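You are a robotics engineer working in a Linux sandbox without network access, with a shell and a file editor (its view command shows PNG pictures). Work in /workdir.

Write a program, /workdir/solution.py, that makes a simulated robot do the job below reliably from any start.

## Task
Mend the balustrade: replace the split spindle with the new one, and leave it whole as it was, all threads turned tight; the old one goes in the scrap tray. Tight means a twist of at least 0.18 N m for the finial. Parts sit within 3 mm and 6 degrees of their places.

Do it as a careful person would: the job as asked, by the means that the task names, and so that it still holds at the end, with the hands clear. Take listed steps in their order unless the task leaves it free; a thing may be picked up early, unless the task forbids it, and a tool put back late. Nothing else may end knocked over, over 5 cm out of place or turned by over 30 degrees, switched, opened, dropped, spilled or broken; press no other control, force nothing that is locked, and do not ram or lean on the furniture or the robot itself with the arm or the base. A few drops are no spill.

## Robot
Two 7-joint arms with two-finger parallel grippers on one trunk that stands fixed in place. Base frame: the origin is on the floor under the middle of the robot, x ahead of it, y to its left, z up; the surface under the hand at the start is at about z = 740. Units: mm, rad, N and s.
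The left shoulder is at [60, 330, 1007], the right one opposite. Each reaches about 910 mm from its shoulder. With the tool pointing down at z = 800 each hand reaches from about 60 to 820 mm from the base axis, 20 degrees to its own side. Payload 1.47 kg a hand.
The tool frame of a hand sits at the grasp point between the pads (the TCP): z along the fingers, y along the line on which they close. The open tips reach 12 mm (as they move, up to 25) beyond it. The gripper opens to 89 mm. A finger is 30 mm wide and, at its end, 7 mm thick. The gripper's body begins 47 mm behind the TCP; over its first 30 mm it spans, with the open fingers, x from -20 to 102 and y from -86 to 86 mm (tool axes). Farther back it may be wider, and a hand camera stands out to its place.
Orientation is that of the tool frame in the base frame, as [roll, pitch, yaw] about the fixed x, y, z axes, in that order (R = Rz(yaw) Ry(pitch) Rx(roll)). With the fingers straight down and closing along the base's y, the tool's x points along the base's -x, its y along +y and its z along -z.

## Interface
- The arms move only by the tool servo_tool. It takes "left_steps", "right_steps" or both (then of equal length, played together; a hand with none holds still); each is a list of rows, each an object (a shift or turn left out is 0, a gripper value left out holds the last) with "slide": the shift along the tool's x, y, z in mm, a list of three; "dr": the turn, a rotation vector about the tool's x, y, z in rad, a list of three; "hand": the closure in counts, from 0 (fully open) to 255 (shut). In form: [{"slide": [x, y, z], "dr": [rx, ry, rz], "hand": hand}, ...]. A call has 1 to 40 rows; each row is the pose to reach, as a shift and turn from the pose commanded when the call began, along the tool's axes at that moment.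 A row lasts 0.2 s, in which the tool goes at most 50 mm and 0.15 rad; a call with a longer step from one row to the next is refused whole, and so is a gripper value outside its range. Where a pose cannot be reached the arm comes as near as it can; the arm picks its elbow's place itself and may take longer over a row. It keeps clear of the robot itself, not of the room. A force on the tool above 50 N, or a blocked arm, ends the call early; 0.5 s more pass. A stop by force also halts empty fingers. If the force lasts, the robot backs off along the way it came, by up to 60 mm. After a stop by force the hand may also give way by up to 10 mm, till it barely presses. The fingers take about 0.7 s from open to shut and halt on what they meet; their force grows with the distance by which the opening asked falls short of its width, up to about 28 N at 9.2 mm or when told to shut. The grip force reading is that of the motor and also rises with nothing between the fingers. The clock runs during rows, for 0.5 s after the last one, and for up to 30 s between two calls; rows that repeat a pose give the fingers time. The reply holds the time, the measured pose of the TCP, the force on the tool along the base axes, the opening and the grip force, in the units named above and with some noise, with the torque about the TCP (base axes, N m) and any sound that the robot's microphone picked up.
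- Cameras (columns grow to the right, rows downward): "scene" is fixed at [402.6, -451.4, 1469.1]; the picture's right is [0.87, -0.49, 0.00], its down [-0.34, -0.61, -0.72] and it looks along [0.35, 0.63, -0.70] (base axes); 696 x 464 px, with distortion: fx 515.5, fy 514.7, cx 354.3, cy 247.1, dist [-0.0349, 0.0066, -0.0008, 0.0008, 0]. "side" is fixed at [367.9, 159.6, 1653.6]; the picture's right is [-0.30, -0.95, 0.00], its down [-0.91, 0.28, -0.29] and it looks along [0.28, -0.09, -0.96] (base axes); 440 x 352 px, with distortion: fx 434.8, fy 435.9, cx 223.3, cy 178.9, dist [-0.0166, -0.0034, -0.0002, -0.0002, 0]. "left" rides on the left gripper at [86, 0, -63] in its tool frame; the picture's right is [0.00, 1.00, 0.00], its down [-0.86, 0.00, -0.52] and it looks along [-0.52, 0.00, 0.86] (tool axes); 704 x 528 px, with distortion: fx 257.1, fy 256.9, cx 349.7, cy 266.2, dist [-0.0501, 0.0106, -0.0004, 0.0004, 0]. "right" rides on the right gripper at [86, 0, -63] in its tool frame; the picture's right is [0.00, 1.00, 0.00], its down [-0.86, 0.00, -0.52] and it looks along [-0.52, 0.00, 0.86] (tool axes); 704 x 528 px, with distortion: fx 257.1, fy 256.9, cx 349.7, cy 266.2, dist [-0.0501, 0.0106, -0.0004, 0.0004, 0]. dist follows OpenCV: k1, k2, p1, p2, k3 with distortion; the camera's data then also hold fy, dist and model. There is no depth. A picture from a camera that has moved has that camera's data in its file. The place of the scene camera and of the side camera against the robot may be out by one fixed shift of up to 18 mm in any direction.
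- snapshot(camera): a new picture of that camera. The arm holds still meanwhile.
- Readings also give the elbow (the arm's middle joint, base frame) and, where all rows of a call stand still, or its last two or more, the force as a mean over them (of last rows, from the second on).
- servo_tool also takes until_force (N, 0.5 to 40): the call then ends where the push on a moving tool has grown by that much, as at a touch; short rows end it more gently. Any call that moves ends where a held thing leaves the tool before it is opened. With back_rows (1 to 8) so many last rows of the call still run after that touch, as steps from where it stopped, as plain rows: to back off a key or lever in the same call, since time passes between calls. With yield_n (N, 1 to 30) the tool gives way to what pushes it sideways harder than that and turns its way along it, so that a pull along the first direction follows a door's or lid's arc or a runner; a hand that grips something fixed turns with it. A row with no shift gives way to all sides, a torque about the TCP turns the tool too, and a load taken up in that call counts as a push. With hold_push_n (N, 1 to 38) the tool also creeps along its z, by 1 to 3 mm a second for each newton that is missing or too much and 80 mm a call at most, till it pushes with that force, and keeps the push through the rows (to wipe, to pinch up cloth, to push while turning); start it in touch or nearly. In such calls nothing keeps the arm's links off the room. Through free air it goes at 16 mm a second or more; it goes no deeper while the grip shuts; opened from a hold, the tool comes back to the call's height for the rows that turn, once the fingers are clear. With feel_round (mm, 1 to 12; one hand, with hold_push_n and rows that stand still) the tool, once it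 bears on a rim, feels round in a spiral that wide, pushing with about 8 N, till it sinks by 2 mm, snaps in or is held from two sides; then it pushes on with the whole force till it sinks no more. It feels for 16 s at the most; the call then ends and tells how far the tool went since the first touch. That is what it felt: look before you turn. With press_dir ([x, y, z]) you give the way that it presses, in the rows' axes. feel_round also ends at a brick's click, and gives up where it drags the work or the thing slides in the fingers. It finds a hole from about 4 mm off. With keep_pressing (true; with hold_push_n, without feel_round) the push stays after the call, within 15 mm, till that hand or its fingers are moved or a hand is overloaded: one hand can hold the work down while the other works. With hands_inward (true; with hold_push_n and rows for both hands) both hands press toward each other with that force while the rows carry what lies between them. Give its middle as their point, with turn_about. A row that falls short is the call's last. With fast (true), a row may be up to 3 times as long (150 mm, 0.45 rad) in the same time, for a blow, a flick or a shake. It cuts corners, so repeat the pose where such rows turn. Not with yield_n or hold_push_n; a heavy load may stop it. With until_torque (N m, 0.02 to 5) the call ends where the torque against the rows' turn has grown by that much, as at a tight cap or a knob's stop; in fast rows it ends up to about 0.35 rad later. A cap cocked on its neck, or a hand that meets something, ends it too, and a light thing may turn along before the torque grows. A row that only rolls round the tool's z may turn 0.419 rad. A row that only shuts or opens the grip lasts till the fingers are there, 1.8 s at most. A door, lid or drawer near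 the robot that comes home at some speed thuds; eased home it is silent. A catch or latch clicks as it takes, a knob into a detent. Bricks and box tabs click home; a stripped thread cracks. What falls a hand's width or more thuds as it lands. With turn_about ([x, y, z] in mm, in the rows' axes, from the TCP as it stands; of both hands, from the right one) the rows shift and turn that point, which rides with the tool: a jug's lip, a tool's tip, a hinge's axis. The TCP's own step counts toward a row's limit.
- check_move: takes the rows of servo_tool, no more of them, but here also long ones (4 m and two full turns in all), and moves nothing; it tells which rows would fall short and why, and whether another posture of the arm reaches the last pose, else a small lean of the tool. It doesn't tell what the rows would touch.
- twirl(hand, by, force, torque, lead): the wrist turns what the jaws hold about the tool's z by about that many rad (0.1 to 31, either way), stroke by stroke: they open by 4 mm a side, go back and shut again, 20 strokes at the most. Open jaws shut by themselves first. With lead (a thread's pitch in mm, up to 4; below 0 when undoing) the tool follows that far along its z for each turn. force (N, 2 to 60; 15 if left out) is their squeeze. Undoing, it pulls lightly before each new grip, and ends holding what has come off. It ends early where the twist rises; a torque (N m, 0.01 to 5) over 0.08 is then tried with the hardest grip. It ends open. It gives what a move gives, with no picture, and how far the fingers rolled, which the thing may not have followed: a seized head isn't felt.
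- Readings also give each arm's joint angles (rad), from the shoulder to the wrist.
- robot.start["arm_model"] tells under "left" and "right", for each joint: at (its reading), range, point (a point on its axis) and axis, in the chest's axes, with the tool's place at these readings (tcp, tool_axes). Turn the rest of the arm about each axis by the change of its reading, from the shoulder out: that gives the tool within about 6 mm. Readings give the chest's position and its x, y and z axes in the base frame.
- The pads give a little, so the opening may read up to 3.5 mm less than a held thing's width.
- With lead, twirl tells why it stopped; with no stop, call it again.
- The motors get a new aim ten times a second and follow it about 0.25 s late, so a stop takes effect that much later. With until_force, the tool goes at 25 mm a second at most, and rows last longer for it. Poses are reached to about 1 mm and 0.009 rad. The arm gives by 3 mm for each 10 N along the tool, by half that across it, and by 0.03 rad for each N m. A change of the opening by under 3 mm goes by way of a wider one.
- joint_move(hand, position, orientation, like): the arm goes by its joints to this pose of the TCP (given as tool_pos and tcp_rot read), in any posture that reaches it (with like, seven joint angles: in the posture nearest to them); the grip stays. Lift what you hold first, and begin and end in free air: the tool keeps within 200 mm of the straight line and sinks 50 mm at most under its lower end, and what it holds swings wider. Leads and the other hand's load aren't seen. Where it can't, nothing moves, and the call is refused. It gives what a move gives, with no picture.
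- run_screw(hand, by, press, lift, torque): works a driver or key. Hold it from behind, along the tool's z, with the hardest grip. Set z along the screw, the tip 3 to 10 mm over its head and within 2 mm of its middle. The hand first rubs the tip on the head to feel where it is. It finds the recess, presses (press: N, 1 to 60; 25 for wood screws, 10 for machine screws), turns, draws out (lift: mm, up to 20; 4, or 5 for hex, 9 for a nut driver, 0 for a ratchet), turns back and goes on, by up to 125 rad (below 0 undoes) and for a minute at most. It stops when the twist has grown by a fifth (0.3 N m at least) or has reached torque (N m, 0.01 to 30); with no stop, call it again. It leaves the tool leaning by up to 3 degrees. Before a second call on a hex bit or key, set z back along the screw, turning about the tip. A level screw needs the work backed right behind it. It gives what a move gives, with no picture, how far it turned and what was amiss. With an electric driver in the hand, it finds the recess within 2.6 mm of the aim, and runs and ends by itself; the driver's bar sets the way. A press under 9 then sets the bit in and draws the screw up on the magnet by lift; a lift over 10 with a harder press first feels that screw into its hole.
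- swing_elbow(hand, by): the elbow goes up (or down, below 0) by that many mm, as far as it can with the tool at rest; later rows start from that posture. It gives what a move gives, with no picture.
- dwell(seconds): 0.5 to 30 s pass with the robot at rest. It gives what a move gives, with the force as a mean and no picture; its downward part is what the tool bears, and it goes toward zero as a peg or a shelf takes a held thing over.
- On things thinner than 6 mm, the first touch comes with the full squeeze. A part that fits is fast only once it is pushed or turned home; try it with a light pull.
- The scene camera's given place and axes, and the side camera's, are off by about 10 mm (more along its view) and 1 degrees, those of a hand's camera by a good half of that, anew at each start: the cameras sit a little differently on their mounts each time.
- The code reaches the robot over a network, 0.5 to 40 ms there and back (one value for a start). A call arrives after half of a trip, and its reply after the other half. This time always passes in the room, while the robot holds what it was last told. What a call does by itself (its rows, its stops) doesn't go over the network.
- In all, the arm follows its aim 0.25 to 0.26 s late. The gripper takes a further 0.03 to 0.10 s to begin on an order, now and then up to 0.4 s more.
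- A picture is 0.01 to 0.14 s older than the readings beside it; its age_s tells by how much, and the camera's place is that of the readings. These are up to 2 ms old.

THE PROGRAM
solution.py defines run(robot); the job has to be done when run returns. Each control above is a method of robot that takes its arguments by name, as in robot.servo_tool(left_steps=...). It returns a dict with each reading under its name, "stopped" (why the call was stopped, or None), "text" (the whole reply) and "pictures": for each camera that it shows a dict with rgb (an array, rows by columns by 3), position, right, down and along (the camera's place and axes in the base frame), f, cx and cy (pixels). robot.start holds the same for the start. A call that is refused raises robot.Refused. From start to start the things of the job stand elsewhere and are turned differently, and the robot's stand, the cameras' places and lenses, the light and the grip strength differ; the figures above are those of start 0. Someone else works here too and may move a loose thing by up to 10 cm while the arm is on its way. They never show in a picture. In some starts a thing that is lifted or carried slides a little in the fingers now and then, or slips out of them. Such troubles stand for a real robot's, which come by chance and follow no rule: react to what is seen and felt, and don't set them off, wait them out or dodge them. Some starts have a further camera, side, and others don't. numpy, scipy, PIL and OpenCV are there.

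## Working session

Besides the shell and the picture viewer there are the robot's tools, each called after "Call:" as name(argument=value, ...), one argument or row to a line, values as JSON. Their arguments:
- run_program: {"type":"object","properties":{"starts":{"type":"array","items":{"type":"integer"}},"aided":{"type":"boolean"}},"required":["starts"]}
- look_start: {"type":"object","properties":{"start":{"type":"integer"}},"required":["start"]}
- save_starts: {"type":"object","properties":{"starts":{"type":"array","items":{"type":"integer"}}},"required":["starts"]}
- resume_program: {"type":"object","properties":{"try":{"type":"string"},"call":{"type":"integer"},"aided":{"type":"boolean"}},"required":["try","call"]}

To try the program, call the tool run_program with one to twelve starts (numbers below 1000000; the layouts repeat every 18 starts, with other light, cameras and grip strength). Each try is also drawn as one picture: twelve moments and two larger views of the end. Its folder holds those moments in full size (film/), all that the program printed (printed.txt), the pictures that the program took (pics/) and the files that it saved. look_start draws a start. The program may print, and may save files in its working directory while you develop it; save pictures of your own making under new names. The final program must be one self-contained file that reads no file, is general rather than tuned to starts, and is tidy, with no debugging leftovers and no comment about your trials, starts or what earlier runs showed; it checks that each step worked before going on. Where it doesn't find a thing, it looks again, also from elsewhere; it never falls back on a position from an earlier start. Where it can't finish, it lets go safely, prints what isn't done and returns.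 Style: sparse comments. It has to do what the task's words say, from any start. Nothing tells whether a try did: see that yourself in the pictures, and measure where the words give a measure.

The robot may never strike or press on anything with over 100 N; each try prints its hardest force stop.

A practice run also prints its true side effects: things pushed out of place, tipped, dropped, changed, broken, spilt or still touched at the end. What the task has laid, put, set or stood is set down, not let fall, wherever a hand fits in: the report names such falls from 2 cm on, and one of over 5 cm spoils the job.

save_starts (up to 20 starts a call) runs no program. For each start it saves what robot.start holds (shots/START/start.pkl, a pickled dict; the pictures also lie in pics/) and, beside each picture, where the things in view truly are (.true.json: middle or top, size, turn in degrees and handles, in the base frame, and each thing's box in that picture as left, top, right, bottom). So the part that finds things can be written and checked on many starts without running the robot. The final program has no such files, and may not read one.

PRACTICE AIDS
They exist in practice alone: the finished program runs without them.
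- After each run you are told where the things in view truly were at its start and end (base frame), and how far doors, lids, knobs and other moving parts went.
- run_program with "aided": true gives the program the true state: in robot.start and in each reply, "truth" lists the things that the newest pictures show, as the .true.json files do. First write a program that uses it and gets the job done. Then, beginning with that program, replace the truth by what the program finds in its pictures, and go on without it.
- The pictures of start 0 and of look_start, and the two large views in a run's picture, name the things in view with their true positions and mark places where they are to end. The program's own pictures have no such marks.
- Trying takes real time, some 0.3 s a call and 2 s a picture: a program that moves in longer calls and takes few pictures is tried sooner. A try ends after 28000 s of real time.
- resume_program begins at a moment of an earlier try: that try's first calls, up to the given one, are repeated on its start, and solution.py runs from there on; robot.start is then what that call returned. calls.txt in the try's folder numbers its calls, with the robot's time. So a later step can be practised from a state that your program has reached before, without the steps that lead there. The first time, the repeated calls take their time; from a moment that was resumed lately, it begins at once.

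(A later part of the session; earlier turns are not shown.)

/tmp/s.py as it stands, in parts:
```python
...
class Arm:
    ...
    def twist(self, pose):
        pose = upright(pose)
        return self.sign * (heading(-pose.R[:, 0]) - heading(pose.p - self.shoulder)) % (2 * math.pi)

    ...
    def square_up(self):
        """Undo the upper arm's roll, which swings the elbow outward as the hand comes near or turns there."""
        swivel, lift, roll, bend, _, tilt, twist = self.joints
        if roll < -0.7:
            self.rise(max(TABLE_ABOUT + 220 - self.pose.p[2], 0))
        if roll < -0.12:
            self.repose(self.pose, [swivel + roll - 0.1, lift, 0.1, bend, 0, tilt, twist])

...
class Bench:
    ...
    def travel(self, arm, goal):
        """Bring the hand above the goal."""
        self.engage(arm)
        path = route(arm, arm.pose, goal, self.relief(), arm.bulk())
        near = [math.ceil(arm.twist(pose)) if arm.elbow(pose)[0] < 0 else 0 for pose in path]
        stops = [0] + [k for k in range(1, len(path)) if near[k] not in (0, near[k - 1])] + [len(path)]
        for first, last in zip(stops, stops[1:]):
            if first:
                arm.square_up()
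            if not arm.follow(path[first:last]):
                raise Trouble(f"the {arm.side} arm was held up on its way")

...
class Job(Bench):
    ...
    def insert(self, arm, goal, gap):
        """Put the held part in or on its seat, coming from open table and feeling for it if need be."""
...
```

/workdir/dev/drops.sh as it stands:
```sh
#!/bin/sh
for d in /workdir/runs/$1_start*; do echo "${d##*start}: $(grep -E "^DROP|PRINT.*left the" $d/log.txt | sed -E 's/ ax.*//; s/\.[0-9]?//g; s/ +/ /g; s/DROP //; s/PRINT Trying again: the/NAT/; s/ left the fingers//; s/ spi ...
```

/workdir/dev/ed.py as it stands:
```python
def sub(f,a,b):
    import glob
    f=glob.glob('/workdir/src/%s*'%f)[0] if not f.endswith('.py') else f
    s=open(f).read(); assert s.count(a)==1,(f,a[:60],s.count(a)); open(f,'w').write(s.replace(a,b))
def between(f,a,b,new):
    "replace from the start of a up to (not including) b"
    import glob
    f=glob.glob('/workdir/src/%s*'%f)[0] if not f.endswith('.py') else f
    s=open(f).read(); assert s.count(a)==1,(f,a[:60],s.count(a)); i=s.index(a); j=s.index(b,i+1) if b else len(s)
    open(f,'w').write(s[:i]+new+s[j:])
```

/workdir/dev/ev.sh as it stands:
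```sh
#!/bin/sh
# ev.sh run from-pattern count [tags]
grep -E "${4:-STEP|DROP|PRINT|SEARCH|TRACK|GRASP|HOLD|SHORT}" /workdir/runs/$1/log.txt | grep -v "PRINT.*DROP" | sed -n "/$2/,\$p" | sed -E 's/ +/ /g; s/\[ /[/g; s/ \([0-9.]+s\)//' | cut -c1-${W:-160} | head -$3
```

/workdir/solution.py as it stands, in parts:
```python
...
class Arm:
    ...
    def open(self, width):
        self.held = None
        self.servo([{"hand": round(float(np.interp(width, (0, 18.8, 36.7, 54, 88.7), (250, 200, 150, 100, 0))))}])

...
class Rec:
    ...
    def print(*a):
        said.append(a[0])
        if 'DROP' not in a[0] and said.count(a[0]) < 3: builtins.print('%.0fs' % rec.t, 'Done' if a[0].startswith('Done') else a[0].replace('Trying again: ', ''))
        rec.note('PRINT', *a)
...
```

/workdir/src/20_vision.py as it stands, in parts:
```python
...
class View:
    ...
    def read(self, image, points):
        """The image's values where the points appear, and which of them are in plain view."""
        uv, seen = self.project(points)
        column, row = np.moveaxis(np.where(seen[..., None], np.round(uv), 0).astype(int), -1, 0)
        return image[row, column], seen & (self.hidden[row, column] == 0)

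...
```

Call:
run_program(
  starts=[150,151,152,154,156,157,159,162,163,165],
  aided=true,
)

```text
start 150: the program ran to its end; ended at 1095 s after 679 calls; force stops 0; side effects: none; picture: runs/031_start150/film.png
truly, at the start (base frame, mm): spindle middle [610.0, 200.0, 805.0], turned -90.0 degrees; spindle middle [610.0, 145.0, 805.0], turned -90.0 degrees; spindle middle [610.0, 90.0, 805.0], turned -90.0 degrees; spindle middle [570.0, -172.0, 793.0], turned -90.0 degrees; spindle middle [610.0, -20.0, 805.0], turned -90.0 degrees; top rail middle [610.0, 90.0, 848.0], turned -90.0 degrees; finial middle [610.0, 255.0, 875.0], turned -90.0 degrees; finial middle [610.0, -75.0, 875.0], turned -90.0 degrees; split spindle middle [610.0, 35.0, 805.0], turned -90.0 degrees; scrap tray top [726.0, -173.0, 744.0], turned -74.0 degrees
truly, at the end (base frame, mm): spindle middle [610.0, 200.0, 805.0], turned -90.0 degrees; spindle middle [610.0, 145.0, 805.0], turned -90.0 degrees; spindle middle [610.0, 90.0, 805.0], turned -90.0 degrees; spindle middle [610.0, 36.0, 805.0], turned 101.0 degrees; spindle middle [610.0, -20.0, 805.0], turned -90.0 degrees; top rail middle [610.0, 91.0, 848.0], turned -90.0 degrees; finial middle [610.0, 255.0, 875.0], turned -170.0 degrees; finial middle [610.0, -75.0, 875.0], turned 161.0 degrees; split spindle middle [723.0, -175.0, 753.0], turned 106.0 degrees; scrap tray top [726.0, -173.0, 744.0], turned -74.0 degrees; copper cup pull middle [630.0, -290.0, 752.0], turned 0.0 degrees; copper cup pull middle [630.0, -365.0, 752.0], turned 0.0 degrees; scrap tray middle [726.0, -173.0, 751.0], turned -74.0 degrees
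871s the finial left the fingers.
1095s Done

start 151: the program ran to its end; ended at 1017 s after 632 calls; force stops 0; side effects: none; picture: runs/031_start151/film.png
truly, at the start (base frame, mm): spindle middle [610.0, 200.0, 805.0], turned -90.0 degrees; spindle middle [610.0, 145.0, 805.0], turned -90.0 degrees; spindle middle [610.0, 90.0, 805.0], turned -90.0 degrees; spindle middle [570.0, -172.0, 793.0], turned -90.0 degrees; spindle middle [610.0, -20.0, 805.0], turned -90.0 degrees; top rail middle [610.0, 90.0, 848.0], turned -90.0 degrees; finial middle [610.0, 255.0, 875.0], turned -90.0 degrees; finial middle [610.0, -75.0, 875.0], turned -90.0 degrees; split spindle middle [610.0, 35.0, 805.0], turned -90.0 degrees; scrap tray top [721.0, -73.0, 744.0], turned -9.0 degrees
truly, at the end (base frame, mm): spindle middle [610.0, 200.0, 805.0], turned -90.0 degrees; spindle middle [610.0, 145.0, 805.0], turned -90.0 degrees; spindle middle [610.0, 90.0, 805.0], turned -90.0 degrees; spindle middle [610.0, 35.0, 805.0], turned -90.0 degrees; spindle middle [610.0, -20.0, 805.0], turned -90.0 degrees; top rail middle [610.0, 90.0, 848.0], turned -90.0 degrees; finial middle [610.0, 255.0, 875.0], turned -15.0 degrees; finial middle [610.0, -75.0, 875.0], turned -91.0 degrees; split spindle middle [712.0, -72.0, 753.0], turned 170.0 degrees; scrap tray top [721.0, -73.0, 744.0], turned -9.0 degrees; copper cup pull middle [630.0, -290.0, 752.0], turned 0.0 degrees; copper cup pull middle [630.0, -365.0, 752.0], turned 0.0 degrees
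1017s Done

start 152: the program ran to its end; ended at 811 s after 504 calls; force stops 0; side effects: none; picture: runs/031_start152/film.png
truly, at the start (base frame, mm): spindle middle [610.0, 200.0, 805.0], turned -90.0 degrees; spindle middle [610.0, 145.0, 805.0], turned -90.0 degrees; spindle middle [610.0, 90.0, 805.0], turned -90.0 degrees; spindle middle [570.0, -172.0, 793.0], turned -90.0 degrees; spindle middle [610.0, -20.0, 805.0], turned -90.0 degrees; top rail middle [610.0, 90.0, 848.0], turned -90.0 degrees; finial middle [610.0, 255.0, 875.0], turned -90.0 degrees; finial middle [610.0, -75.0, 875.0], turned -90.0 degrees; split spindle middle [610.0, 35.0, 805.0], turned -90.0 degrees; scrap tray top [721.0, -22.0, 744.0], turned -2.0 degrees
truly, at the end (base frame, mm): spindle middle [610.0, 200.0, 805.0], turned -90.0 degrees; spindle middle [610.0, 145.0, 805.0], turned -90.0 degrees; spindle middle [610.0, 90.0, 805.0], turned -90.0 degrees; spindle middle [610.0, 35.0, 805.0], turned -90.0 degrees; spindle middle [610.0, -20.0, 805.0], turned -90.0 degrees; top rail middle [610.0, 89.0, 848.0], turned -90.0 degrees; finial middle [610.0, 255.0, 875.0], turned -91.0 degrees; finial middle [610.0, -75.0, 875.0], turned 157.0 degrees; split spindle middle [717.0, -22.0, 753.0], turned 178.0 degrees; scrap tray top [721.0, -22.0, 744.0], turned -2.0 degrees; copper cup pull middle [630.0, -290.0, 752.0], turned 0.0 degrees; copper cup pull middle [630.0, -365.0, 752.0], turned 0.0 degrees
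811s Done

start 154: the program ran to its end; ended at 966 s after 572 calls; force stops 0; side effects: none; picture: runs/031_start154/film.png
truly, at the start (base frame, mm): spindle middle [660.0, 250.0, 805.0], turned -90.0 degrees; spindle middle [660.0, 195.0, 805.0], turned -90.0 degrees; spindle middle [660.0, 140.0, 805.0], turned -90.0 degrees; spindle middle [620.0, -122.0, 793.0], turned -90.0 degrees; spindle middle [660.0, 30.0, 805.0], turned -90.0 degrees; top rail middle [660.0, 140.0, 848.0], turned -90.0 degrees; finial middle [660.0, 305.0, 875.0], turned -90.0 degrees; finial middle [660.0, -25.0, 875.0], turned -90.0 degrees; split spindle middle [660.0, 85.0, 805.0], turned -90.0 degrees; scrap tray top [749.0, -119.0, 744.0], turned -86.0 degrees
truly, at the end (base frame, mm): spindle middle [660.0, 250.0, 805.0], turned -90.0 degrees; spindle middle [660.0, 195.0, 805.0], turned -90.0 degrees; spindle middle [660.0, 140.0, 805.0], turned -90.0 degrees; spindle middle [660.0, 85.0, 805.0], turned 79.0 degrees; spindle middle [660.0, 30.0, 805.0], turned -90.0 degrees; top rail middle [660.0, 139.0, 848.0], turned -90.0 degrees; finial middle [660.0, 305.0, 875.0], turned -102.0 degrees; finial middle [660.0, -25.0, 875.0], turned 30.0 degrees; split spindle middle [750.0, -123.0, 753.0], turned 108.0 degrees; scrap tray top [749.0, -119.0, 744.0], turned -86.0 degrees; copper cup pull middle [680.0, -240.0, 752.0], turned 0.0 degrees; copper cup pull middle [680.0, -315.0, 752.0], turned 0.0 degrees
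966s Done

start 156: the program ran to its end; ended at 754 s after 452 calls; force stops 0; side effects: none; picture: runs/031_start156/film.png
truly, at the start (base frame, mm): spindle middle [610.0, 200.0, 805.0], turned -90.0 degrees; spindle middle [610.0, 145.0, 805.0], turned -90.0 degrees; spindle middle [610.0, 90.0, 805.0], turned -90.0 degrees; spindle middle [570.0, -172.0, 793.0], turned -90.0 degrees; spindle middle [610.0, -20.0, 805.0], turned -90.0 degrees; top rail middle [610.0, 90.0, 848.0], turned -90.0 degrees; finial middle [610.0, 255.0, 875.0], turned -90.0 degrees; finial middle [610.0, -75.0, 875.0], turned -90.0 degrees; split spindle middle [610.0, 35.0, 805.0], turned -90.0 degrees; scrap tray top [763.0, -85.0, 744.0], turned -91.0 degrees; copper cup pull middle [630.0, -290.0, 752.0], turned 0.0 degrees; leaflet middle [809.0, 204.0, 873.0], turned -86.0 degrees; scrap tray middle [763.0, -85.0, 751.0], turned -91.0 degrees; copper cup pull middle [630.0, -365.0, 752.0], turned 0.0 degrees
truly, at the end (base frame, mm): spindle middle [610.0, 200.0, 805.0], turned -90.0 degrees; spindle middle [610.0, 145.0, 805.0], turned -90.0 degrees; spindle middle [610.0, 90.0, 805.0], turned -90.0 degrees; spindle middle [610.0, 35.0, 805.0], turned -90.0 degrees; spindle middle [610.0, -20.0, 805.0], turned -90.0 degrees; top rail middle [610.0, 90.0, 848.0], turned -90.0 degrees; finial middle [610.0, 255.0, 875.0], turned -94.0 degrees; finial middle [610.0, -75.0, 875.0], turned -83.0 degrees; split spindle middle [761.0, -88.0, 753.0], turned 118.0 degrees; scrap tray top [763.0, -85.0, 744.0], turned -91.0 degrees; copper cup pull middle [630.0, -290.0, 752.0], turned 0.0 degrees; copper cup pull middle [630.0, -365.0, 752.0],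 turned 0.0 degrees
754s Done

start 157: the program ran to its end; ended at 988 s after 624 calls; force stops 0; side effects: none; picture: runs/031_start157/film.png
truly, at the start (base frame, mm): spindle middle [610.0, 200.0, 805.0], turned -90.0 degrees; spindle middle [610.0, 145.0, 805.0], turned -90.0 degrees; spindle middle [610.0, 90.0, 805.0], turned -90.0 degrees; spindle middle [570.0, -172.0, 793.0], turned -90.0 degrees; spindle middle [610.0, -20.0, 805.0], turned -90.0 degrees; top rail middle [610.0, 90.0, 848.0], turned -90.0 degrees; finial middle [610.0, 255.0, 875.0], turned -90.0 degrees; finial middle [610.0, -75.0, 875.0], turned -90.0 degrees; split spindle middle [610.0, 35.0, 805.0], turned -90.0 degrees; scrap tray top [758.0, -107.0, 744.0], turned -100.0 degrees; copper cup pull middle [630.0, -290.0, 752.0], turned 0.0 degrees
truly, at the end (base frame, mm): spindle middle [610.0, 200.0, 805.0], turned -90.0 degrees; spindle middle [610.0, 145.0, 805.0], turned -90.0 degrees; spindle middle [610.0, 90.0, 805.0], turned -90.0 degrees; spindle middle [609.0, 35.0, 805.0], turned -90.0 degrees; spindle middle [610.0, -20.0, 805.0], turned -90.0 degrees; top rail middle [609.0, 89.0, 848.0], turned -90.0 degrees; finial middle [610.0, 255.0, 875.0], turned -94.0 degrees; finial middle [610.0, -75.0, 875.0], turned -48.0 degrees; split spindle middle [757.0, -105.0, 753.0], turned -70.0 degrees; scrap tray top [758.0, -107.0, 744.0], turned -100.0 degrees; copper cup pull middle [630.0, -290.0, 752.0], turned 0.0 degrees; copper cup pull middle [630.0, -365.0, 752.0], turned 0.0 degrees
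397s the split spindle left the fingers.
988s Done

start 159: the program ran to its end; ended at 825 s after 519 calls; force stops 0; side effects: none; picture: runs/031_start159/film.png
truly, at the start (base frame, mm): spindle middle [610.0, 200.0, 805.0], turned -90.0 degrees; spindle middle [610.0, 145.0, 805.0], turned -90.0 degrees; spindle middle [610.0, 90.0, 805.0], turned -90.0 degrees; spindle middle [570.0, -172.0, 793.0], turned -90.0 degrees; spindle middle [610.0, -20.0, 805.0], turned -90.0 degrees; top rail middle [610.0, 90.0, 848.0], turned -90.0 degrees; finial middle [610.0, 255.0, 875.0], turned -90.0 degrees; finial middle [610.0, -75.0, 875.0], turned -90.0 degrees; split spindle middle [610.0, 35.0, 805.0], turned -90.0 degrees; scrap tray top [686.0, -148.0, 744.0], turned -59.0 degrees; scrap tray middle [686.0, -148.0, 751.0], turned -59.0 degrees; copper cup pull middle [630.0, -290.0, 752.0], turned 0.0 degrees
truly, at the end (base frame, mm): spindle middle [610.0, 200.0, 805.0], turned -90.0 degrees; spindle middle [610.0, 145.0, 805.0], turned -90.0 degrees; spindle middle [610.0, 90.0, 805.0], turned -90.0 degrees; spindle middle [610.0, 35.0, 805.0], turned -90.0 degrees; spindle middle [610.0, -20.0, 805.0], turned -90.0 degrees; top rail middle [610.0, 90.0, 848.0], turned -90.0 degrees; finial middle [610.0, 255.0, 875.0], turned -97.0 degrees; finial middle [610.0, -75.0, 875.0], turned -88.0 degrees; split spindle middle [685.0, -149.0, 753.0], turned 136.0 degrees; scrap tray top [686.0, -148.0, 744.0], turned -59.0 degrees; copper cup pull middle [630.0, -290.0, 752.0], turned 0.0 degrees; copper cup pull middle [630.0, -365.0, 752.0], turned 0.0 degrees; scrap tray middle [686.0, -148.0, 751.0], turned -59.0 degrees
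825s Done

start 162: the program ran to its end; ended at 1006 s after 648 calls; force stops 0; side effects: none; picture: runs/031_start162/film.png
truly, at the start (base frame, mm): spindle middle [610.0, 200.0, 805.0], turned -90.0 degrees; spindle middle [610.0, 145.0, 805.0], turned -90.0 degrees; spindle middle [610.0, 90.0, 805.0], turned -90.0 degrees; spindle middle [570.0, -172.0, 793.0], turned -90.0 degrees; spindle middle [610.0, -20.0, 805.0], turned -90.0 degrees; top rail middle [610.0, 90.0, 848.0], turned -90.0 degrees; finial middle [610.0, 255.0, 875.0], turned -90.0 degrees; finial middle [610.0, -75.0, 875.0], turned -90.0 degrees; split spindle middle [610.0, 35.0, 805.0], turned -90.0 degrees; scrap tray top [698.0, 80.0, 744.0], turned 4.0 degrees
truly, at the end (base frame, mm): spindle middle [610.0, 200.0, 805.0], turned -90.0 degrees; spindle middle [610.0, 145.0, 805.0], turned -90.0 degrees; spindle middle [610.0, 90.0, 805.0], turned -90.0 degrees; spindle middle [610.0, 35.0, 805.0], turned -90.0 degrees; spindle middle [610.0, -20.0, 805.0], turned -90.0 degrees; top rail middle [610.0, 89.0, 848.0], turned -90.0 degrees; finial middle [610.0, 255.0, 875.0], turned -156.0 degrees; finial middle [610.0, -75.0, 875.0], turned -90.0 degrees; split spindle middle [690.0, 79.0, 753.0], turned 33.0 degrees; scrap tray top [698.0, 80.0, 744.0], turned 4.0 degrees; copper cup pull middle [630.0, -290.0, 752.0], turned 0.0 degrees; copper cup pull middle [630.0, -365.0, 752.0], turned 0.0 degrees
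623s the finial left the fingers.
1006s Done

start 163: the program ran to its end; ended at 850 s after 523 calls; force stops 0; side effects: none; picture: runs/031_start163/film.png
truly, at the start (base frame, mm): spindle middle [660.0, 200.0, 805.0], turned -90.0 degrees; spindle middle [660.0, 145.0, 805.0], turned -90.0 degrees; spindle middle [660.0, 90.0, 805.0], turned -90.0 degrees; spindle middle [620.0, -172.0, 793.0], turned -90.0 degrees; spindle middle [660.0, -20.0, 805.0], turned -90.0 degrees; top rail middle [660.0, 90.0, 848.0], turned -90.0 degrees; finial middle [660.0, 255.0, 875.0], turned -90.0 degrees; finial middle [660.0, -75.0, 875.0], turned -90.0 degrees; split spindle middle [660.0, 35.0, 805.0], turned -90.0 degrees; scrap tray top [828.0, -165.0, 744.0], turned -153.0 degrees
truly, at the end (base frame, mm): spindle middle [660.0, 200.0, 805.0], turned -90.0 degrees; spindle middle [660.0, 145.0, 805.0], turned -90.0 degrees; spindle middle [660.0, 90.0, 805.0], turned -90.0 degrees; spindle middle [659.0, 35.0, 805.0], turned -75.0 degrees; spindle middle [660.0, -20.0, 805.0], turned -90.0 degrees; top rail middle [659.0, 90.0, 848.0], turned -90.0 degrees; finial middle [660.0, 255.0, 875.0], turned -97.0 degrees; finial middle [660.0, -75.0, 875.0], turned -87.0 degrees; split spindle middle [827.0, -163.0, 753.0], turned 56.0 degrees; scrap tray top [828.0, -165.0, 744.0], turned -153.0 degrees; copper cup pull middle [680.0, -290.0, 752.0], turned 0.0 degrees; copper cup pull middle [680.0, -365.0, 752.0], turned 0.0 degrees
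850s Done

start 165: the program ran to its end; ended at 1388 s after 815 calls; force stops 0; side effects: gal split was dropped, not set down; picture: runs/031_start165/film.png
truly, at the start (base frame, mm): spindle middle [660.0, 300.0, 805.0], turned -90.0 degrees; spindle middle [660.0, 245.0, 805.0], turned -90.0 degrees; spindle middle [660.0, 190.0, 805.0], turned -90.0 degrees; spindle middle [620.0, -72.0, 793.0], turned -90.0 degrees; spindle middle [660.0, 80.0, 805.0], turned -90.0 degrees; top rail middle [660.0, 190.0, 848.0], turned -90.0 degrees; finial middle [660.0, 355.0, 875.0], turned -90.0 degrees; finial middle [660.0, 25.0, 875.0], turned -90.0 degrees; split spindle middle [660.0, 135.0, 805.0], turned -90.0 degrees; scrap tray top [790.0, -70.0, 744.0], turned -30.0 degrees
truly, at the end (base frame, mm): spindle middle [660.0, 300.0, 805.0], turned -90.0 degrees; spindle middle [660.0, 245.0, 805.0], turned -90.0 degrees; spindle middle [660.0, 190.0, 805.0], turned -90.0 degrees; spindle middle [660.0, 135.0, 805.0], turned -90.0 degrees; spindle middle [660.0, 80.0, 805.0], turned -90.0 degrees; top rail middle [659.0, 189.0, 848.0], turned -90.0 degrees; finial middle [660.0, 355.0, 875.0], turned -95.0 degrees; finial middle [660.0, 25.0, 875.0], turned -104.0 degrees; split spindle middle [133.0, -111.0, 55.0], turned 148.0 degrees; scrap tray top [790.0, -70.0, 744.0], turned -30.0 degrees; copper cup pull middle [680.0, -265.0, 752.0], turned 0.0 degrees; copper cup pull middle [680.0, -190.0, 752.0], turned 0.0 degrees
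617s the split spindle was not found.
693s the rail left the fingers.
1209s the split spindle was not found.
1388s Stopped: the split spindle could not be found. Not done: split spindle in the tray.
```

```bash
cd /workdir; sh dev/drops.sh 031; W=150 sh dev/ev.sh 031_start165 "STEP scrap" 8
```

```text
150: finial [577 249 907];finial [603 -72 907];new [535 -25 823];new [582 35 837];NAT finial; ey 364 0
151: finial [469 -51 772];rail [534 89 864];finial [595 253 908];finial [609 -76 907]; ey 393 0
152: rail [577 88 893];rail [609 89 852]; ey 368 0
154: finial [652 -23 908];split [586 84 816];split [501 78 798];new [445 16 803 ]; ey 404 0
156: finial [470 230 792]; ey 384 0
157: finial [520 -58 840];split [460 16 808];NAT split;split [ 505 -109 842];split [ 478 -134 798]; ey 381 0
159: rail [406 90 794];rail [517 90 849 ];rail [516 90 794 ]; ey 369 0
162: finial [571 248 905];rail [553 130 870];split [588 35 837 ];split [530 12 834];NAT finial; ey 376 0
163: rail [553 90 830];rail [554 89 782];finial [659 -74 883]; ey 358 0
165: rail [466 190 804];split [512 101 812];split [284 -89 792];NAT rail;finial [442 -61 780]; ey 369 0
STEP scrap split spindle
GRASP right hold [0. 0. 14.] pick [649.8 135. 815.2] ax[72 0 -70] yaw 180 tw 0.8 place [781.8 -72.6 775.8] ax[49 31 -81] yaw 33 tw 2.9 open 39
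DROP split spindle [512. 101.2 812.1] ax[27 -66 70] yaw -68
STEP find split spindle
SEARCH split spindle 0.00 [597.1 209.8 749.4] ax[-85 52 0] yaw 149 [50, 46] ERR [0.1 -0.2 0.4] true yaw 59.0 tilt 90
SEARCH split spindle 1.59 [597.1 209.6 749.4] ax[-85 52 0] yaw 149 [67, 64] ERR [0.1 -0.4 0.4] true yaw 59.0 tilt 90
SEARCH split spindle 1.60 [596.8 209.4 750.3] ax[86 -52 0] yaw 149 [64, 63] ERR [-0.2 -0.6 1.3] true yaw 59.0 tilt 90
STEP find spindle
```

```bash
cd /workdir && grep -hE -B1 " ey (39[0-9]|4[0-9][0-9])" runs/031_start15[14]/log.txt | grep -v "^#[1-3] " | sed -E 's/ f \[.*q/ q/; s/ +/ /g' | cut -c1-140 | head -14; grep -h "leant" runs/0[12]*/log.txt | sed -E 's/ f \[.* q / q/; s/ +/ /g' | cut -c1-200 | head -5
```

```text
--
#503 802s l follow<follow<travel<withdraw [384.9 255.4 995.7] q [-0.1 -0.1 1.2 1. ] ey 368 
#504 804s l follow<follow<travel<withdraw [ 399.6 263.3 1038.7] q [-0.3 -0.1 1.3 0.1] ey 393 
--
--
SHORT 1.2 (0.0s)
#393 660s l roll<replace<attempt {'hold_push_n': 4, 'until_torque': 0.26} [659.7 305.1 892.9] q [ 0.8 -0.5 1.1 -1.7] ey 404 
STEP tighten finial
#394 661s l open<fresh_grip<tighten<replace [658.3 305.3 890.6] q [ 0.8 -0.5 1.1 -1.7] ey 403 
--
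#397 666s l shut<fresh_grip<tighten<replace [660. 305.2 889.3] q [ 0. -0. 1.1 2. ] ey 327 
#398 670s l roll<tighten<replace<attempt {'hold_push_n': 4, 'until_torque': 0.15} [659.9 305.3 888.6] q [ 0.7 -0.4 1.1 -1.8] ey 392 
#399 671s l open<fresh_grip<tighten<replace [659.4 305.3 886.3] q [ 0.7 -0.4 1.1 -1.8] ey 395 
--
#40 60s l follow<_run_code<_run_module_as_main [408.7 259.6 998.9] q[-0.5 -0.3 1.2 -0.5] ey 415 the left forearm leant on something, up to 97 N|hardest press of base, trunk or arm so far: 95 N|stops s
#41 62s l follow<_run_code<_run_module_as_main [ 428.4 256.4 1000.9] q[-0.7 -0.3 1.2 -0.5] ey 421 the left forearm leant on something, up to 109 N|hardest press of base, trunk or arm so far: 107 N|sto
#40 60s l follow<_run_code<_run_module_as_main [ 406.7 258.3 1000.2] q[-0.5 -0.3 1.2 -0.5] ey 415 the left forearm leant on something, up to 81 N|hardest press of base, trunk or arm so far: 80 N|stops
#40 61s l follow<_run_code<_run_module_as_main [ 409.2 260.9 1000.3] q[-0.5 -0.3 1.3 -0.5] ey 415 the left forearm leant on something, up to 92 N|hardest press of base, trunk or arm so far: 91 N|stops
#40 67s l follow<_run_code<_run_module_as_main [ 371.1 292.6 1013.6] q[-0.6 -0.4 1.4 -1.3] ey 471 the left forearm leant on something, up to 92 N|hardest press of base, trunk or arm so far: 92 N|stops
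```

```bash
cd /workdir && python3 - <<'E'
import sys; sys.path.insert(0,'dev')
from ed import *
sub('60','math.ceil(arm.twist(pose)) if','math.ceil(1.5 * arm.twist(pose)) if')
sub('40','if roll < -0.12:','if roll < -0.1:')
E
cat src/*.py > solution.py; cp solution.py /tmp/s.py; python3 dev/unused.py; awk 'length>120' solution.py; python3 -c "import solution"; grep -n "#" solution.py | grep -v -- "-----" | cut -c1-170; grep -nE "open\(['\"]|pickle|truth|import os|print\(" solution.py; wc -l solution.py; tail -c 200 solution.py | od -c | tail -2; cp solution.py dev/keep/run032_clean.py
```

```text
unused ['__call__', '__matmul__', '__init__', 'run']
undefined {'refusal', 'trouble', 'reason'}
584:    # The spindles repeat, so a fit may be a whole number of them out.
851:    tall[cells[..., 0] < behind - 350] = 0  # The floor shows there, past the table's edge.
870:    # Each way: cost, tilt from the fingers, place across and up the pads, shift along the part's axis.
1171:            # The more close looks a place has had, the less good a fit is asked for.
1330:                # A spindle left cocked in its hole may spring out when it is let go.
1422:            # A rail on its edge is best tipped over, by a rising push from the side.
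1650:                print(f"Trying again: {trouble}.")
1678:        print("Done: the balustrade is whole, both finials are tight and the split spindle is in the tray.")
1683:        print(f"Stopped: {reason}. Not done: {'; '.join(job.undone()) or 'the last check'}.")
1683 solution.py
0000300   c   k   '   }   .   "   )  \n
0000310
```

```bash
cd /workdir && grep -n '"""' src/20_vision.py src/30_finding.py | cut -d: -f3- | cut -c1-140; grep -c "" src/20_vision.py; python3 - <<'E'
import re
s=open('/workdir/solution.py').read()
print('triple blank lines:', len(re.findall(r'\n\n\n\n',s)), 'trailing ws:', len(re.findall(r' +\n',s)))
E
```

```text
    """How far the finger tips stand beyond the TCP."""
    """The gripper as (low corner, high corner) boxes in the tool frame; the first two are the pads."""
    """Where a hand camera is said to sit on the tool, and where it really does."""
    """One picture, with maps of how well each pixel matches each material."""
        """For each piece, the corners that bound it in the picture, in order."""
        """The pixels that the camera's own gripper or other known things cover."""
        """The image's values where the points appear, and which of them are in plain view."""
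        """Points of the shape on its outline, with their pixels and outward normals."""
        """The same for the rims of the holes that face the camera; normals point into the hole."""
        """Match the outline to edges within `reach` pixels: points, pixels found, normals, weights."""
    """A few robust Gauss-Newton steps; `prior` is the offset from the first guess, in its sigmas."""
    """Fit a shape's pose to the pictures, and with `calibrate` the cameras' mounts too.
    """
    """The likeliest resting poses on `spots`: the spine on the shape's colour, the surroundings not."""
    """The share of the visible silhouette that has the colour, and how much of it is visible at best."""
    """Clouds of points, about as big as the shape, that have its colour in nearly all the pictures."""
    """Poses at which the shape would fill a cloud of points, which may lack one end."""
    """The rail's holes repeat, so its ends must tell: sights of an end where the pose has one, less those against."""
    """Fit the shape from a pose; the score (0 to 2) tells how well the pictures bear the fit out."""
    """Other poses at which the shape looks much the same."""
    """The pose made upright if it nearly is; else a round part is rolled till its y axis is level."""
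    """How far a shape at one pose is from itself at another, whichever way round it lies."""
    """Its frame, with x along the rail to the left, before the cameras are calibrated."""
248
triple blank lines: 0 trailing ws: 0
```

Call:
run_program(
  starts=[200,201,202,203,204,205,206,207,208,209,210,211],
)

```text
start 200: the program ran to its end; ended at 760 s after 499 calls; force stops 0; side effects: none; picture: runs/032_start200/film.png
truly, at the start (base frame, mm): spindle middle [610.0, 200.0, 805.0], turned -90.0 degrees; spindle middle [610.0, 145.0, 805.0], turned -90.0 degrees; spindle middle [610.0, 90.0, 805.0], turned -90.0 degrees; spindle middle [570.0, -172.0, 793.0], turned -90.0 degrees; spindle middle [610.0, -20.0, 805.0], turned -90.0 degrees; top rail middle [610.0, 90.0, 848.0], turned -90.0 degrees; finial middle [610.0, 255.0, 875.0], turned -90.0 degrees; finial middle [610.0, -75.0, 875.0], turned -90.0 degrees; split spindle middle [610.0, 35.0, 805.0], turned -90.0 degrees; scrap tray top [734.0, -170.0, 744.0], turned 86.0 degrees
truly, at the end (base frame, mm): spindle middle [610.0, 200.0, 805.0], turned -90.0 degrees; spindle middle [610.0, 145.0, 805.0], turned -90.0 degrees; spindle middle [610.0, 90.0, 805.0], turned -90.0 degrees; spindle middle [610.0, 35.0, 805.0], turned -90.0 degrees; spindle middle [610.0, -20.0, 805.0], turned -90.0 degrees; top rail middle [610.0, 90.0, 848.0], turned -90.0 degrees; finial middle [610.0, 255.0, 875.0], turned -98.0 degrees; finial middle [610.0, -75.0, 875.0], turned -86.0 degrees; split spindle middle [732.0, -168.0, 753.0], turned 100.0 degrees; scrap tray top [734.0, -170.0, 744.0], turned 86.0 degrees; copper cup pull middle [630.0, -290.0, 752.0], turned 0.0 degrees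; copper cup pull middle [630.0, -365.0, 752.0], turned 0.0 degrees
Done: the balustrade is whole, both finials are tight and the split spindle is in the tray.

start 201: the program ran to its end; ended at 746 s after 454 calls; force stops 0; side effects: none; picture: runs/032_start201/film.png
truly, at the start (base frame, mm): spindle middle [660.0, 300.0, 805.0], turned -90.0 degrees; spindle middle [660.0, 245.0, 805.0], turned -90.0 degrees; spindle middle [660.0, 190.0, 805.0], turned -90.0 degrees; spindle middle [620.0, -72.0, 793.0], turned -90.0 degrees; spindle middle [660.0, 80.0, 805.0], turned -90.0 degrees; top rail middle [660.0, 190.0, 848.0], turned -90.0 degrees; finial middle [660.0, 355.0, 875.0], turned -90.0 degrees; finial middle [660.0, 25.0, 875.0], turned -90.0 degrees; split spindle middle [660.0, 135.0, 805.0], turned -90.0 degrees; scrap tray top [790.0, -69.0, 744.0], turned -30.0 degrees
truly, at the end (base frame, mm): spindle middle [660.0, 300.0, 805.0], turned -90.0 degrees; spindle middle [660.0, 245.0, 805.0], turned -90.0 degrees; spindle middle [660.0, 190.0, 805.0], turned -90.0 degrees; spindle middle [660.0, 135.0, 805.0], turned -90.0 degrees; spindle middle [660.0, 80.0, 805.0], turned -90.0 degrees; top rail middle [660.0, 190.0, 848.0], turned -90.0 degrees; finial middle [660.0, 355.0, 875.0], turned -105.0 degrees; finial middle [660.0, 25.0, 875.0], turned -97.0 degrees; split spindle middle [791.0, -73.0, 753.0], turned 125.0 degrees; scrap tray top [790.0, -69.0, 744.0], turned -30.0 degrees; copper cup pull middle [680.0, -265.0, 752.0], turned 0.0 degrees; copper cup pull middle [680.0, -190.0, 752.0], turned 0.0 degrees
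Done: the balustrade is whole, both finials are tight and the split spindle is in the tray.

start 202: the program ran to its end; ended at 773 s after 469 calls; force stops 0; side effects: none; picture: runs/032_start202/film.png
truly, at the start (base frame, mm): spindle middle [610.0, 250.0, 805.0], turned -90.0 degrees; spindle middle [610.0, 195.0, 805.0], turned -90.0 degrees; spindle middle [610.0, 140.0, 805.0], turned -90.0 degrees; spindle middle [570.0, -122.0, 793.0], turned -90.0 degrees; spindle middle [610.0, 30.0, 805.0], turned -90.0 degrees; top rail middle [610.0, 140.0, 848.0], turned -90.0 degrees; finial middle [610.0, 305.0, 875.0], turned -90.0 degrees; finial middle [610.0, -25.0, 875.0], turned -90.0 degrees; split spindle middle [610.0, 85.0, 805.0], turned -90.0 degrees; scrap tray top [733.0, -138.0, 744.0], turned -91.0 degrees
truly, at the end (base frame, mm): spindle middle [610.0, 250.0, 805.0], turned -90.0 degrees; spindle middle [610.0, 195.0, 805.0], turned -90.0 degrees; spindle middle [610.0, 140.0, 805.0], turned -90.0 degrees; spindle middle [610.0, 85.0, 805.0], turned -89.0 degrees; spindle middle [610.0, 30.0, 805.0], turned -90.0 degrees; top rail middle [611.0, 139.0, 848.0], turned -90.0 degrees; finial middle [610.0, 305.0, 875.0], turned -101.0 degrees; finial middle [610.0, -25.0, 875.0], turned -76.0 degrees; split spindle middle [731.0, -137.0, 753.0], turned 103.0 degrees; scrap tray top [733.0, -138.0, 744.0], turned -91.0 degrees; copper cup pull middle [630.0, -240.0, 752.0], turned 0.0 degrees; copper cup pull middle [630.0, -315.0, 752.0], turned 0.0 degrees
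Done: the balustrade is whole, both finials are tight and the split spindle is in the tray.

start 203: the program ran to its end; ended at 793 s after 494 calls; force stops 0; side effects: none; picture: runs/032_start203/film.png
truly, at the start (base frame, mm): spindle middle [610.0, 200.0, 805.0], turned -90.0 degrees; spindle middle [610.0, 145.0, 805.0], turned -90.0 degrees; spindle middle [610.0, 90.0, 805.0], turned -90.0 degrees; spindle middle [570.0, -172.0, 793.0], turned -90.0 degrees; spindle middle [610.0, -20.0, 805.0], turned -90.0 degrees; top rail middle [610.0, 90.0, 848.0], turned -90.0 degrees; finial middle [610.0, 255.0, 875.0], turned -90.0 degrees; finial middle [610.0, -75.0, 875.0], turned -90.0 degrees; split spindle middle [610.0, 35.0, 805.0], turned -90.0 degrees; scrap tray top [676.0, -176.0, 744.0], turned -89.0 degrees
truly, at the end (base frame, mm): spindle middle [610.0, 200.0, 805.0], turned -90.0 degrees; spindle middle [610.0, 145.0, 805.0], turned -90.0 degrees; spindle middle [610.0, 90.0, 805.0], turned -90.0 degrees; spindle middle [610.0, 35.0, 805.0], turned -90.0 degrees; spindle middle [610.0, -20.0, 805.0], turned -90.0 degrees; top rail middle [610.0, 90.0, 848.0], turned -90.0 degrees; finial middle [610.0, 255.0, 875.0], turned -93.0 degrees; finial middle [610.0, -75.0, 875.0], turned -86.0 degrees; split spindle middle [672.0, -176.0, 753.0], turned 64.0 degrees; scrap tray top [676.0, -176.0, 744.0], turned -89.0 degrees; copper cup pull middle [630.0, -290.0, 752.0], turned 0.0 degrees; copper cup pull middle [630.0, -365.0, 752.0], turned 0.0 degrees; scrap tray middle [676.0, -176.0, 751.0], turned -89.0 degrees
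Done: the balustrade is whole, both finials are tight and the split spindle is in the tray.

start 204: the program ran to its end; ended at 731 s after 454 calls; force stops 0; side effects: none; picture: runs/032_start204/film.png
truly, at the start (base frame, mm): spindle middle [610.0, 200.0, 805.0], turned -90.0 degrees; spindle middle [610.0, 145.0, 805.0], turned -90.0 degrees; spindle middle [610.0, 90.0, 805.0], turned -90.0 degrees; spindle middle [570.0, -172.0, 793.0], turned -90.0 degrees; spindle middle [610.0, -20.0, 805.0], turned -90.0 degrees; top rail middle [610.0, 90.0, 848.0], turned -90.0 degrees; finial middle [610.0, 255.0, 875.0], turned -90.0 degrees; finial middle [610.0, -75.0, 875.0], turned -90.0 degrees; split spindle middle [610.0, 35.0, 805.0], turned -90.0 degrees; scrap tray top [726.0, -173.0, 744.0], turned -74.0 degrees; leaflet middle [802.0, 212.0, 873.0], turned -84.0 degrees
truly, at the end (base frame, mm): spindle middle [610.0, 200.0, 805.0], turned -90.0 degrees; spindle middle [610.0, 145.0, 805.0], turned -90.0 degrees; spindle middle [610.0, 90.0, 805.0], turned -90.0 degrees; spindle middle [610.0, 35.0, 805.0], turned -90.0 degrees; spindle middle [610.0, -20.0, 805.0], turned -90.0 degrees; top rail middle [611.0, 89.0, 848.0], turned -90.0 degrees; finial middle [610.0, 255.0, 875.0], turned -97.0 degrees; finial middle [610.0, -75.0, 875.0], turned -88.0 degrees; split spindle middle [723.0, -171.0, 753.0], turned 106.0 degrees; scrap tray top [726.0, -173.0, 744.0], turned -74.0 degrees; copper cup pull middle [630.0, -290.0, 752.0], turned 0.0 degrees; copper cup pull middle [630.0, -365.0, 752.0], turned 0.0 degrees; scrap tray middle [726.0, -173.0, 751.0], turned -74.0 degrees
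Done: the balustrade is whole, both finials are tight and the split spindle is in the tray.

start 205: the program ran to its end; ended at 901 s after 564 calls; force stops 0; side effects: none; picture: runs/032_start205/film.png
truly, at the start (base frame, mm): spindle middle [610.0, 200.0, 805.0], turned -90.0 degrees; spindle middle [610.0, 145.0, 805.0], turned -90.0 degrees; spindle middle [610.0, 90.0, 805.0], turned -90.0 degrees; spindle middle [570.0, -172.0, 793.0], turned -90.0 degrees; spindle middle [610.0, -20.0, 805.0], turned -90.0 degrees; top rail middle [610.0, 90.0, 848.0], turned -90.0 degrees; finial middle [610.0, 255.0, 875.0], turned -90.0 degrees; finial middle [610.0, -75.0, 875.0], turned -90.0 degrees; split spindle middle [610.0, 35.0, 805.0], turned -90.0 degrees; scrap tray top [721.0, -73.0, 744.0], turned -9.0 degrees
truly, at the end (base frame, mm): spindle middle [610.0, 200.0, 805.0], turned -90.0 degrees; spindle middle [610.0, 145.0, 805.0], turned -90.0 degrees; spindle middle [610.0, 90.0, 805.0], turned -90.0 degrees; spindle middle [610.0, 35.0, 805.0], turned 145.0 degrees; spindle middle [610.0, -20.0, 805.0], turned -90.0 degrees; top rail middle [610.0, 91.0, 848.0], turned -90.0 degrees; finial middle [610.0, 255.0, 875.0], turned -99.0 degrees; finial middle [610.0, -75.0, 875.0], turned -85.0 degrees; split spindle middle [716.0, -73.0, 753.0], turned 170.0 degrees; scrap tray top [721.0, -73.0, 744.0], turned -9.0 degrees; copper cup pull middle [630.0, -290.0, 752.0], turned 0.0 degrees; copper cup pull middle [630.0, -365.0, 752.0], turned 0.0 degrees
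Trying again: the rail left the fingers.
Trying again: the new spindle has turned in the fingers.
Done: the balustrade is whole, both finials are tight and the split spindle is in the tray.

start 206: the program ran to its end; ended at 777 s after 482 calls; force stops 0; side effects: none; picture: runs/032_start206/film.png
truly, at the start (base frame, mm): spindle middle [610.0, 200.0, 805.0], turned -90.0 degrees; spindle middle [610.0, 145.0, 805.0], turned -90.0 degrees; spindle middle [610.0, 90.0, 805.0], turned -90.0 degrees; spindle middle [570.0, -172.0, 793.0], turned -90.0 degrees; spindle middle [610.0, -20.0, 805.0], turned -90.0 degrees; top rail middle [610.0, 90.0, 848.0], turned -90.0 degrees; finial middle [610.0, 255.0, 875.0], turned -90.0 degrees; finial middle [610.0, -75.0, 875.0], turned -90.0 degrees; split spindle middle [610.0, 35.0, 805.0], turned -90.0 degrees; scrap tray top [721.0, -22.0, 744.0], turned -2.0 degrees; copper cup pull middle [630.0, -365.0, 752.0], turned 0.0 degrees
truly, at the end (base frame, mm): spindle middle [610.0, 200.0, 805.0], turned -90.0 degrees; spindle middle [610.0, 145.0, 805.0], turned -90.0 degrees; spindle middle [610.0, 90.0, 805.0], turned -90.0 degrees; spindle middle [610.0, 35.0, 805.0], turned -93.0 degrees; spindle middle [610.0, -20.0, 805.0], turned -90.0 degrees; top rail middle [610.0, 89.0, 848.0], turned -90.0 degrees; finial middle [610.0, 255.0, 875.0], turned -93.0 degrees; finial middle [610.0, -75.0, 875.0], turned -85.0 degrees; split spindle middle [718.0, -22.0, 753.0], turned 177.0 degrees; scrap tray top [721.0, -22.0, 744.0], turned -2.0 degrees; copper cup pull middle [630.0, -290.0, 752.0], turned 0.0 degrees; copper cup pull middle [630.0, -365.0, 752.0], turned 0.0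 degrees
Done: the balustrade is whole, both finials are tight and the split spindle is in the tray.

start 207: the program ran to its end; ended at 1091 s after 667 calls; force stops 0; side effects: none; picture: runs/032_start207/film.png
truly, at the start (base frame, mm): spindle middle [610.0, 200.0, 805.0], turned -90.0 degrees; spindle middle [610.0, 145.0, 805.0], turned -90.0 degrees; spindle middle [610.0, 90.0, 805.0], turned -90.0 degrees; spindle middle [570.0, -172.0, 793.0], turned -90.0 degrees; spindle middle [610.0, -20.0, 805.0], turned -90.0 degrees; top rail middle [610.0, 90.0, 848.0], turned -90.0 degrees; finial middle [610.0, 255.0, 875.0], turned -90.0 degrees; finial middle [610.0, -75.0, 875.0], turned -90.0 degrees; split spindle middle [610.0, 35.0, 805.0], turned -90.0 degrees; scrap tray top [420.0, -14.0, 744.0], turned 29.0 degrees; scrap tray middle [420.0, -14.0, 751.0], turned 29.0 degrees
truly, at the end (base frame, mm): spindle middle [610.0, 200.0, 805.0], turned -90.0 degrees; spindle middle [610.0, 145.0, 805.0], turned -90.0 degrees; spindle middle [610.0, 90.0, 805.0], turned -90.0 degrees; spindle middle [609.0, 35.0, 805.0], turned -90.0 degrees; spindle middle [610.0, -20.0, 805.0], turned -90.0 degrees; top rail middle [610.0, 90.0, 848.0], turned -90.0 degrees; finial middle [610.0, 255.0, 875.0], turned 84.0 degrees; finial middle [610.0, -75.0, 875.0], turned -106.0 degrees; split spindle middle [422.0, -15.0, 753.0], turned -151.0 degrees; scrap tray top [420.0, -14.0, 744.0], turned 29.0 degrees; copper cup pull middle [630.0, -290.0, 752.0], turned 0.0 degrees; scrap tray middle [420.0, -14.0, 751.0], turned 29.0 degrees; copper cup pull middle [630.0, -365.0, 752.0], turned 0.0 degrees
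Trying again: the rail left the fingers.
Trying again: the rail left the fingers.
Trying again: the finial left the fingers.
Done: the balustrade is whole, both finials are tight and the split spindle is in the tray.

start 208: the program ran to its end; ended at 878 s after 541 calls; force stops 0; side effects: none; picture: runs/032_start208/film.png
truly, at the start (base frame, mm): spindle middle [660.0, 250.0, 805.0], turned -90.0 degrees; spindle middle [660.0, 195.0, 805.0], turned -90.0 degrees; spindle middle [660.0, 140.0, 805.0], turned -90.0 degrees; spindle middle [620.0, -122.0, 793.0], turned -90.0 degrees; spindle middle [660.0, 30.0, 805.0], turned -90.0 degrees; top rail middle [660.0, 140.0, 848.0], turned -90.0 degrees; finial middle [660.0, 305.0, 875.0], turned -90.0 degrees; finial middle [660.0, -25.0, 875.0], turned -90.0 degrees; split spindle middle [660.0, 85.0, 805.0], turned -90.0 degrees; scrap tray top [749.0, -119.0, 744.0], turned -86.0 degrees
truly, at the end (base frame, mm): spindle middle [660.0, 250.0, 805.0], turned -90.0 degrees; spindle middle [660.0, 195.0, 805.0], turned -90.0 degrees; spindle middle [660.0, 140.0, 805.0], turned -90.0 degrees; spindle middle [660.0, 85.0, 805.0], turned -90.0 degrees; spindle middle [660.0, 30.0, 805.0], turned -90.0 degrees; top rail middle [660.0, 139.0, 848.0], turned -90.0 degrees; finial middle [660.0, 305.0, 875.0], turned -100.0 degrees; finial middle [660.0, -25.0, 875.0], turned -77.0 degrees; split spindle middle [745.0, -118.0, 753.0], turned 122.0 degrees; scrap tray top [749.0, -119.0, 744.0], turned -86.0 degrees; copper cup pull middle [680.0, -240.0, 752.0], turned 0.0 degrees; copper cup pull middle [680.0, -315.0, 752.0], turned 0.0 degrees
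Trying again: the rail left the fingers.
Done: the balustrade is whole, both finials are tight and the split spindle is in the tray.

start 209: the program ran to its end; ended at 769 s after 475 calls; force stops 0; side effects: none; picture: runs/032_start209/film.png
truly, at the start (base frame, mm): spindle middle [610.0, 200.0, 805.0], turned -90.0 degrees; spindle middle [610.0, 145.0, 805.0], turned -90.0 degrees; spindle middle [610.0, 90.0, 805.0], turned -90.0 degrees; spindle middle [570.0, -172.0, 793.0], turned -90.0 degrees; spindle middle [610.0, -20.0, 805.0], turned -90.0 degrees; top rail middle [610.0, 90.0, 848.0], turned -90.0 degrees; finial middle [610.0, 255.0, 875.0], turned -90.0 degrees; finial middle [610.0, -75.0, 875.0], turned -90.0 degrees; split spindle middle [610.0, 35.0, 805.0], turned -90.0 degrees; scrap tray top [479.0, 50.0, 744.0], turned -135.0 degrees; scrap tray middle [479.0, 50.0, 751.0], turned -135.0 degrees
truly, at the end (base frame, mm): spindle middle [610.0, 200.0, 805.0], turned -90.0 degrees; spindle middle [610.0, 145.0, 805.0], turned -90.0 degrees; spindle middle [610.0, 90.0, 805.0], turned -90.0 degrees; spindle middle [610.0, 35.0, 805.0], turned -105.0 degrees; spindle middle [610.0, -20.0, 805.0], turned -90.0 degrees; top rail middle [611.0, 90.0, 848.0], turned -90.0 degrees; finial middle [610.0, 255.0, 875.0], turned -94.0 degrees; finial middle [610.0, -75.0, 875.0], turned -91.0 degrees; split spindle middle [479.0, 50.0, 753.0], turned -165.0 degrees; scrap tray top [479.0, 50.0, 744.0], turned -135.0 degrees; scrap tray middle [479.0, 50.0, 751.0], turned -135.0 degrees; copper cup pull middle [630.0, -290.0, 752.0], turned 0.0 degrees; copper cup pull middle [630.0, -365.0, 752.0], turned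 0.0 degrees
Done: the balustrade is whole, both finials are tight and the split spindle is in the tray.

start 210: the program ran to its end; ended at 756 s after 461 calls; force stops 0; side effects: none; picture: runs/032_start210/film.png
truly, at the start (base frame, mm): spindle middle [610.0, 200.0, 805.0], turned -90.0 degrees; spindle middle [610.0, 145.0, 805.0], turned -90.0 degrees; spindle middle [610.0, 90.0, 805.0], turned -90.0 degrees; spindle middle [570.0, -172.0, 793.0], turned -90.0 degrees; spindle middle [610.0, -20.0, 805.0], turned -90.0 degrees; top rail middle [610.0, 90.0, 848.0], turned -90.0 degrees; finial middle [610.0, 255.0, 875.0], turned -90.0 degrees; finial middle [610.0, -75.0, 875.0], turned -90.0 degrees; split spindle middle [610.0, 35.0, 805.0], turned -90.0 degrees; scrap tray top [763.0, -85.0, 744.0], turned -91.0 degrees
truly, at the end (base frame, mm): spindle middle [610.0, 200.0, 805.0], turned -90.0 degrees; spindle middle [610.0, 145.0, 805.0], turned -90.0 degrees; spindle middle [610.0, 90.0, 805.0], turned -90.0 degrees; spindle middle [610.0, 35.0, 805.0], turned -90.0 degrees; spindle middle [610.0, -20.0, 805.0], turned -90.0 degrees; top rail middle [611.0, 90.0, 848.0], turned -90.0 degrees; finial middle [610.0, 255.0, 875.0], turned -99.0 degrees; finial middle [610.0, -75.0, 875.0], turned -88.0 degrees; split spindle middle [759.0, -84.0, 753.0], turned 117.0 degrees; scrap tray top [764.0, -85.0, 744.0], turned -91.0 degrees; copper cup pull middle [630.0, -290.0, 752.0], turned 0.0 degrees; copper cup pull middle [630.0, -365.0, 752.0], turned 0.0 degrees
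Done: the balustrade is whole, both finials are tight and the split spindle is in the tray.

start 211: the program ran to its end; ended at 747 s after 456 calls; force stops 0; side effects: none; picture: runs/032_start211/film.png
truly, at the start (base frame, mm): spindle middle [610.0, 200.0, 805.0], turned -90.0 degrees; spindle middle [610.0, 145.0, 805.0], turned -90.0 degrees; spindle middle [610.0, 90.0, 805.0], turned -90.0 degrees; spindle middle [570.0, -172.0, 793.0], turned -90.0 degrees; spindle middle [610.0, -20.0, 805.0], turned -90.0 degrees; top rail middle [610.0, 90.0, 848.0], turned -90.0 degrees; finial middle [610.0, 255.0, 875.0], turned -90.0 degrees; finial middle [610.0, -75.0, 875.0], turned -90.0 degrees; split spindle middle [610.0, 35.0, 805.0], turned -90.0 degrees; scrap tray top [758.0, -107.0, 744.0], turned -100.0 degrees
truly, at the end (base frame, mm): spindle middle [610.0, 200.0, 805.0], turned -90.0 degrees; spindle middle [610.0, 145.0, 805.0], turned -90.0 degrees; spindle middle [610.0, 90.0, 805.0], turned -90.0 degrees; spindle middle [610.0, 35.0, 805.0], turned -90.0 degrees; spindle middle [610.0, -20.0, 805.0], turned -90.0 degrees; top rail middle [610.0, 89.0, 848.0], turned -90.0 degrees; finial middle [610.0, 255.0, 875.0], turned -95.0 degrees; finial middle [610.0, -75.0, 875.0], turned -86.0 degrees; split spindle middle [753.0, -105.0, 753.0], turned 109.0 degrees; scrap tray top [758.0, -107.0, 744.0], turned -100.0 degrees; copper cup pull middle [630.0, -290.0, 752.0], turned 0.0 degrees; copper cup pull middle [630.0, -365.0, 752.0], turned 0.0 degrees
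Done: the balustrade is whole, both finials are tight and the split spindle is in the tray.
```

```bash
cd /workdir; cmp solution.py dev/keep/run032_clean.py && echo same
```

```text
same
```

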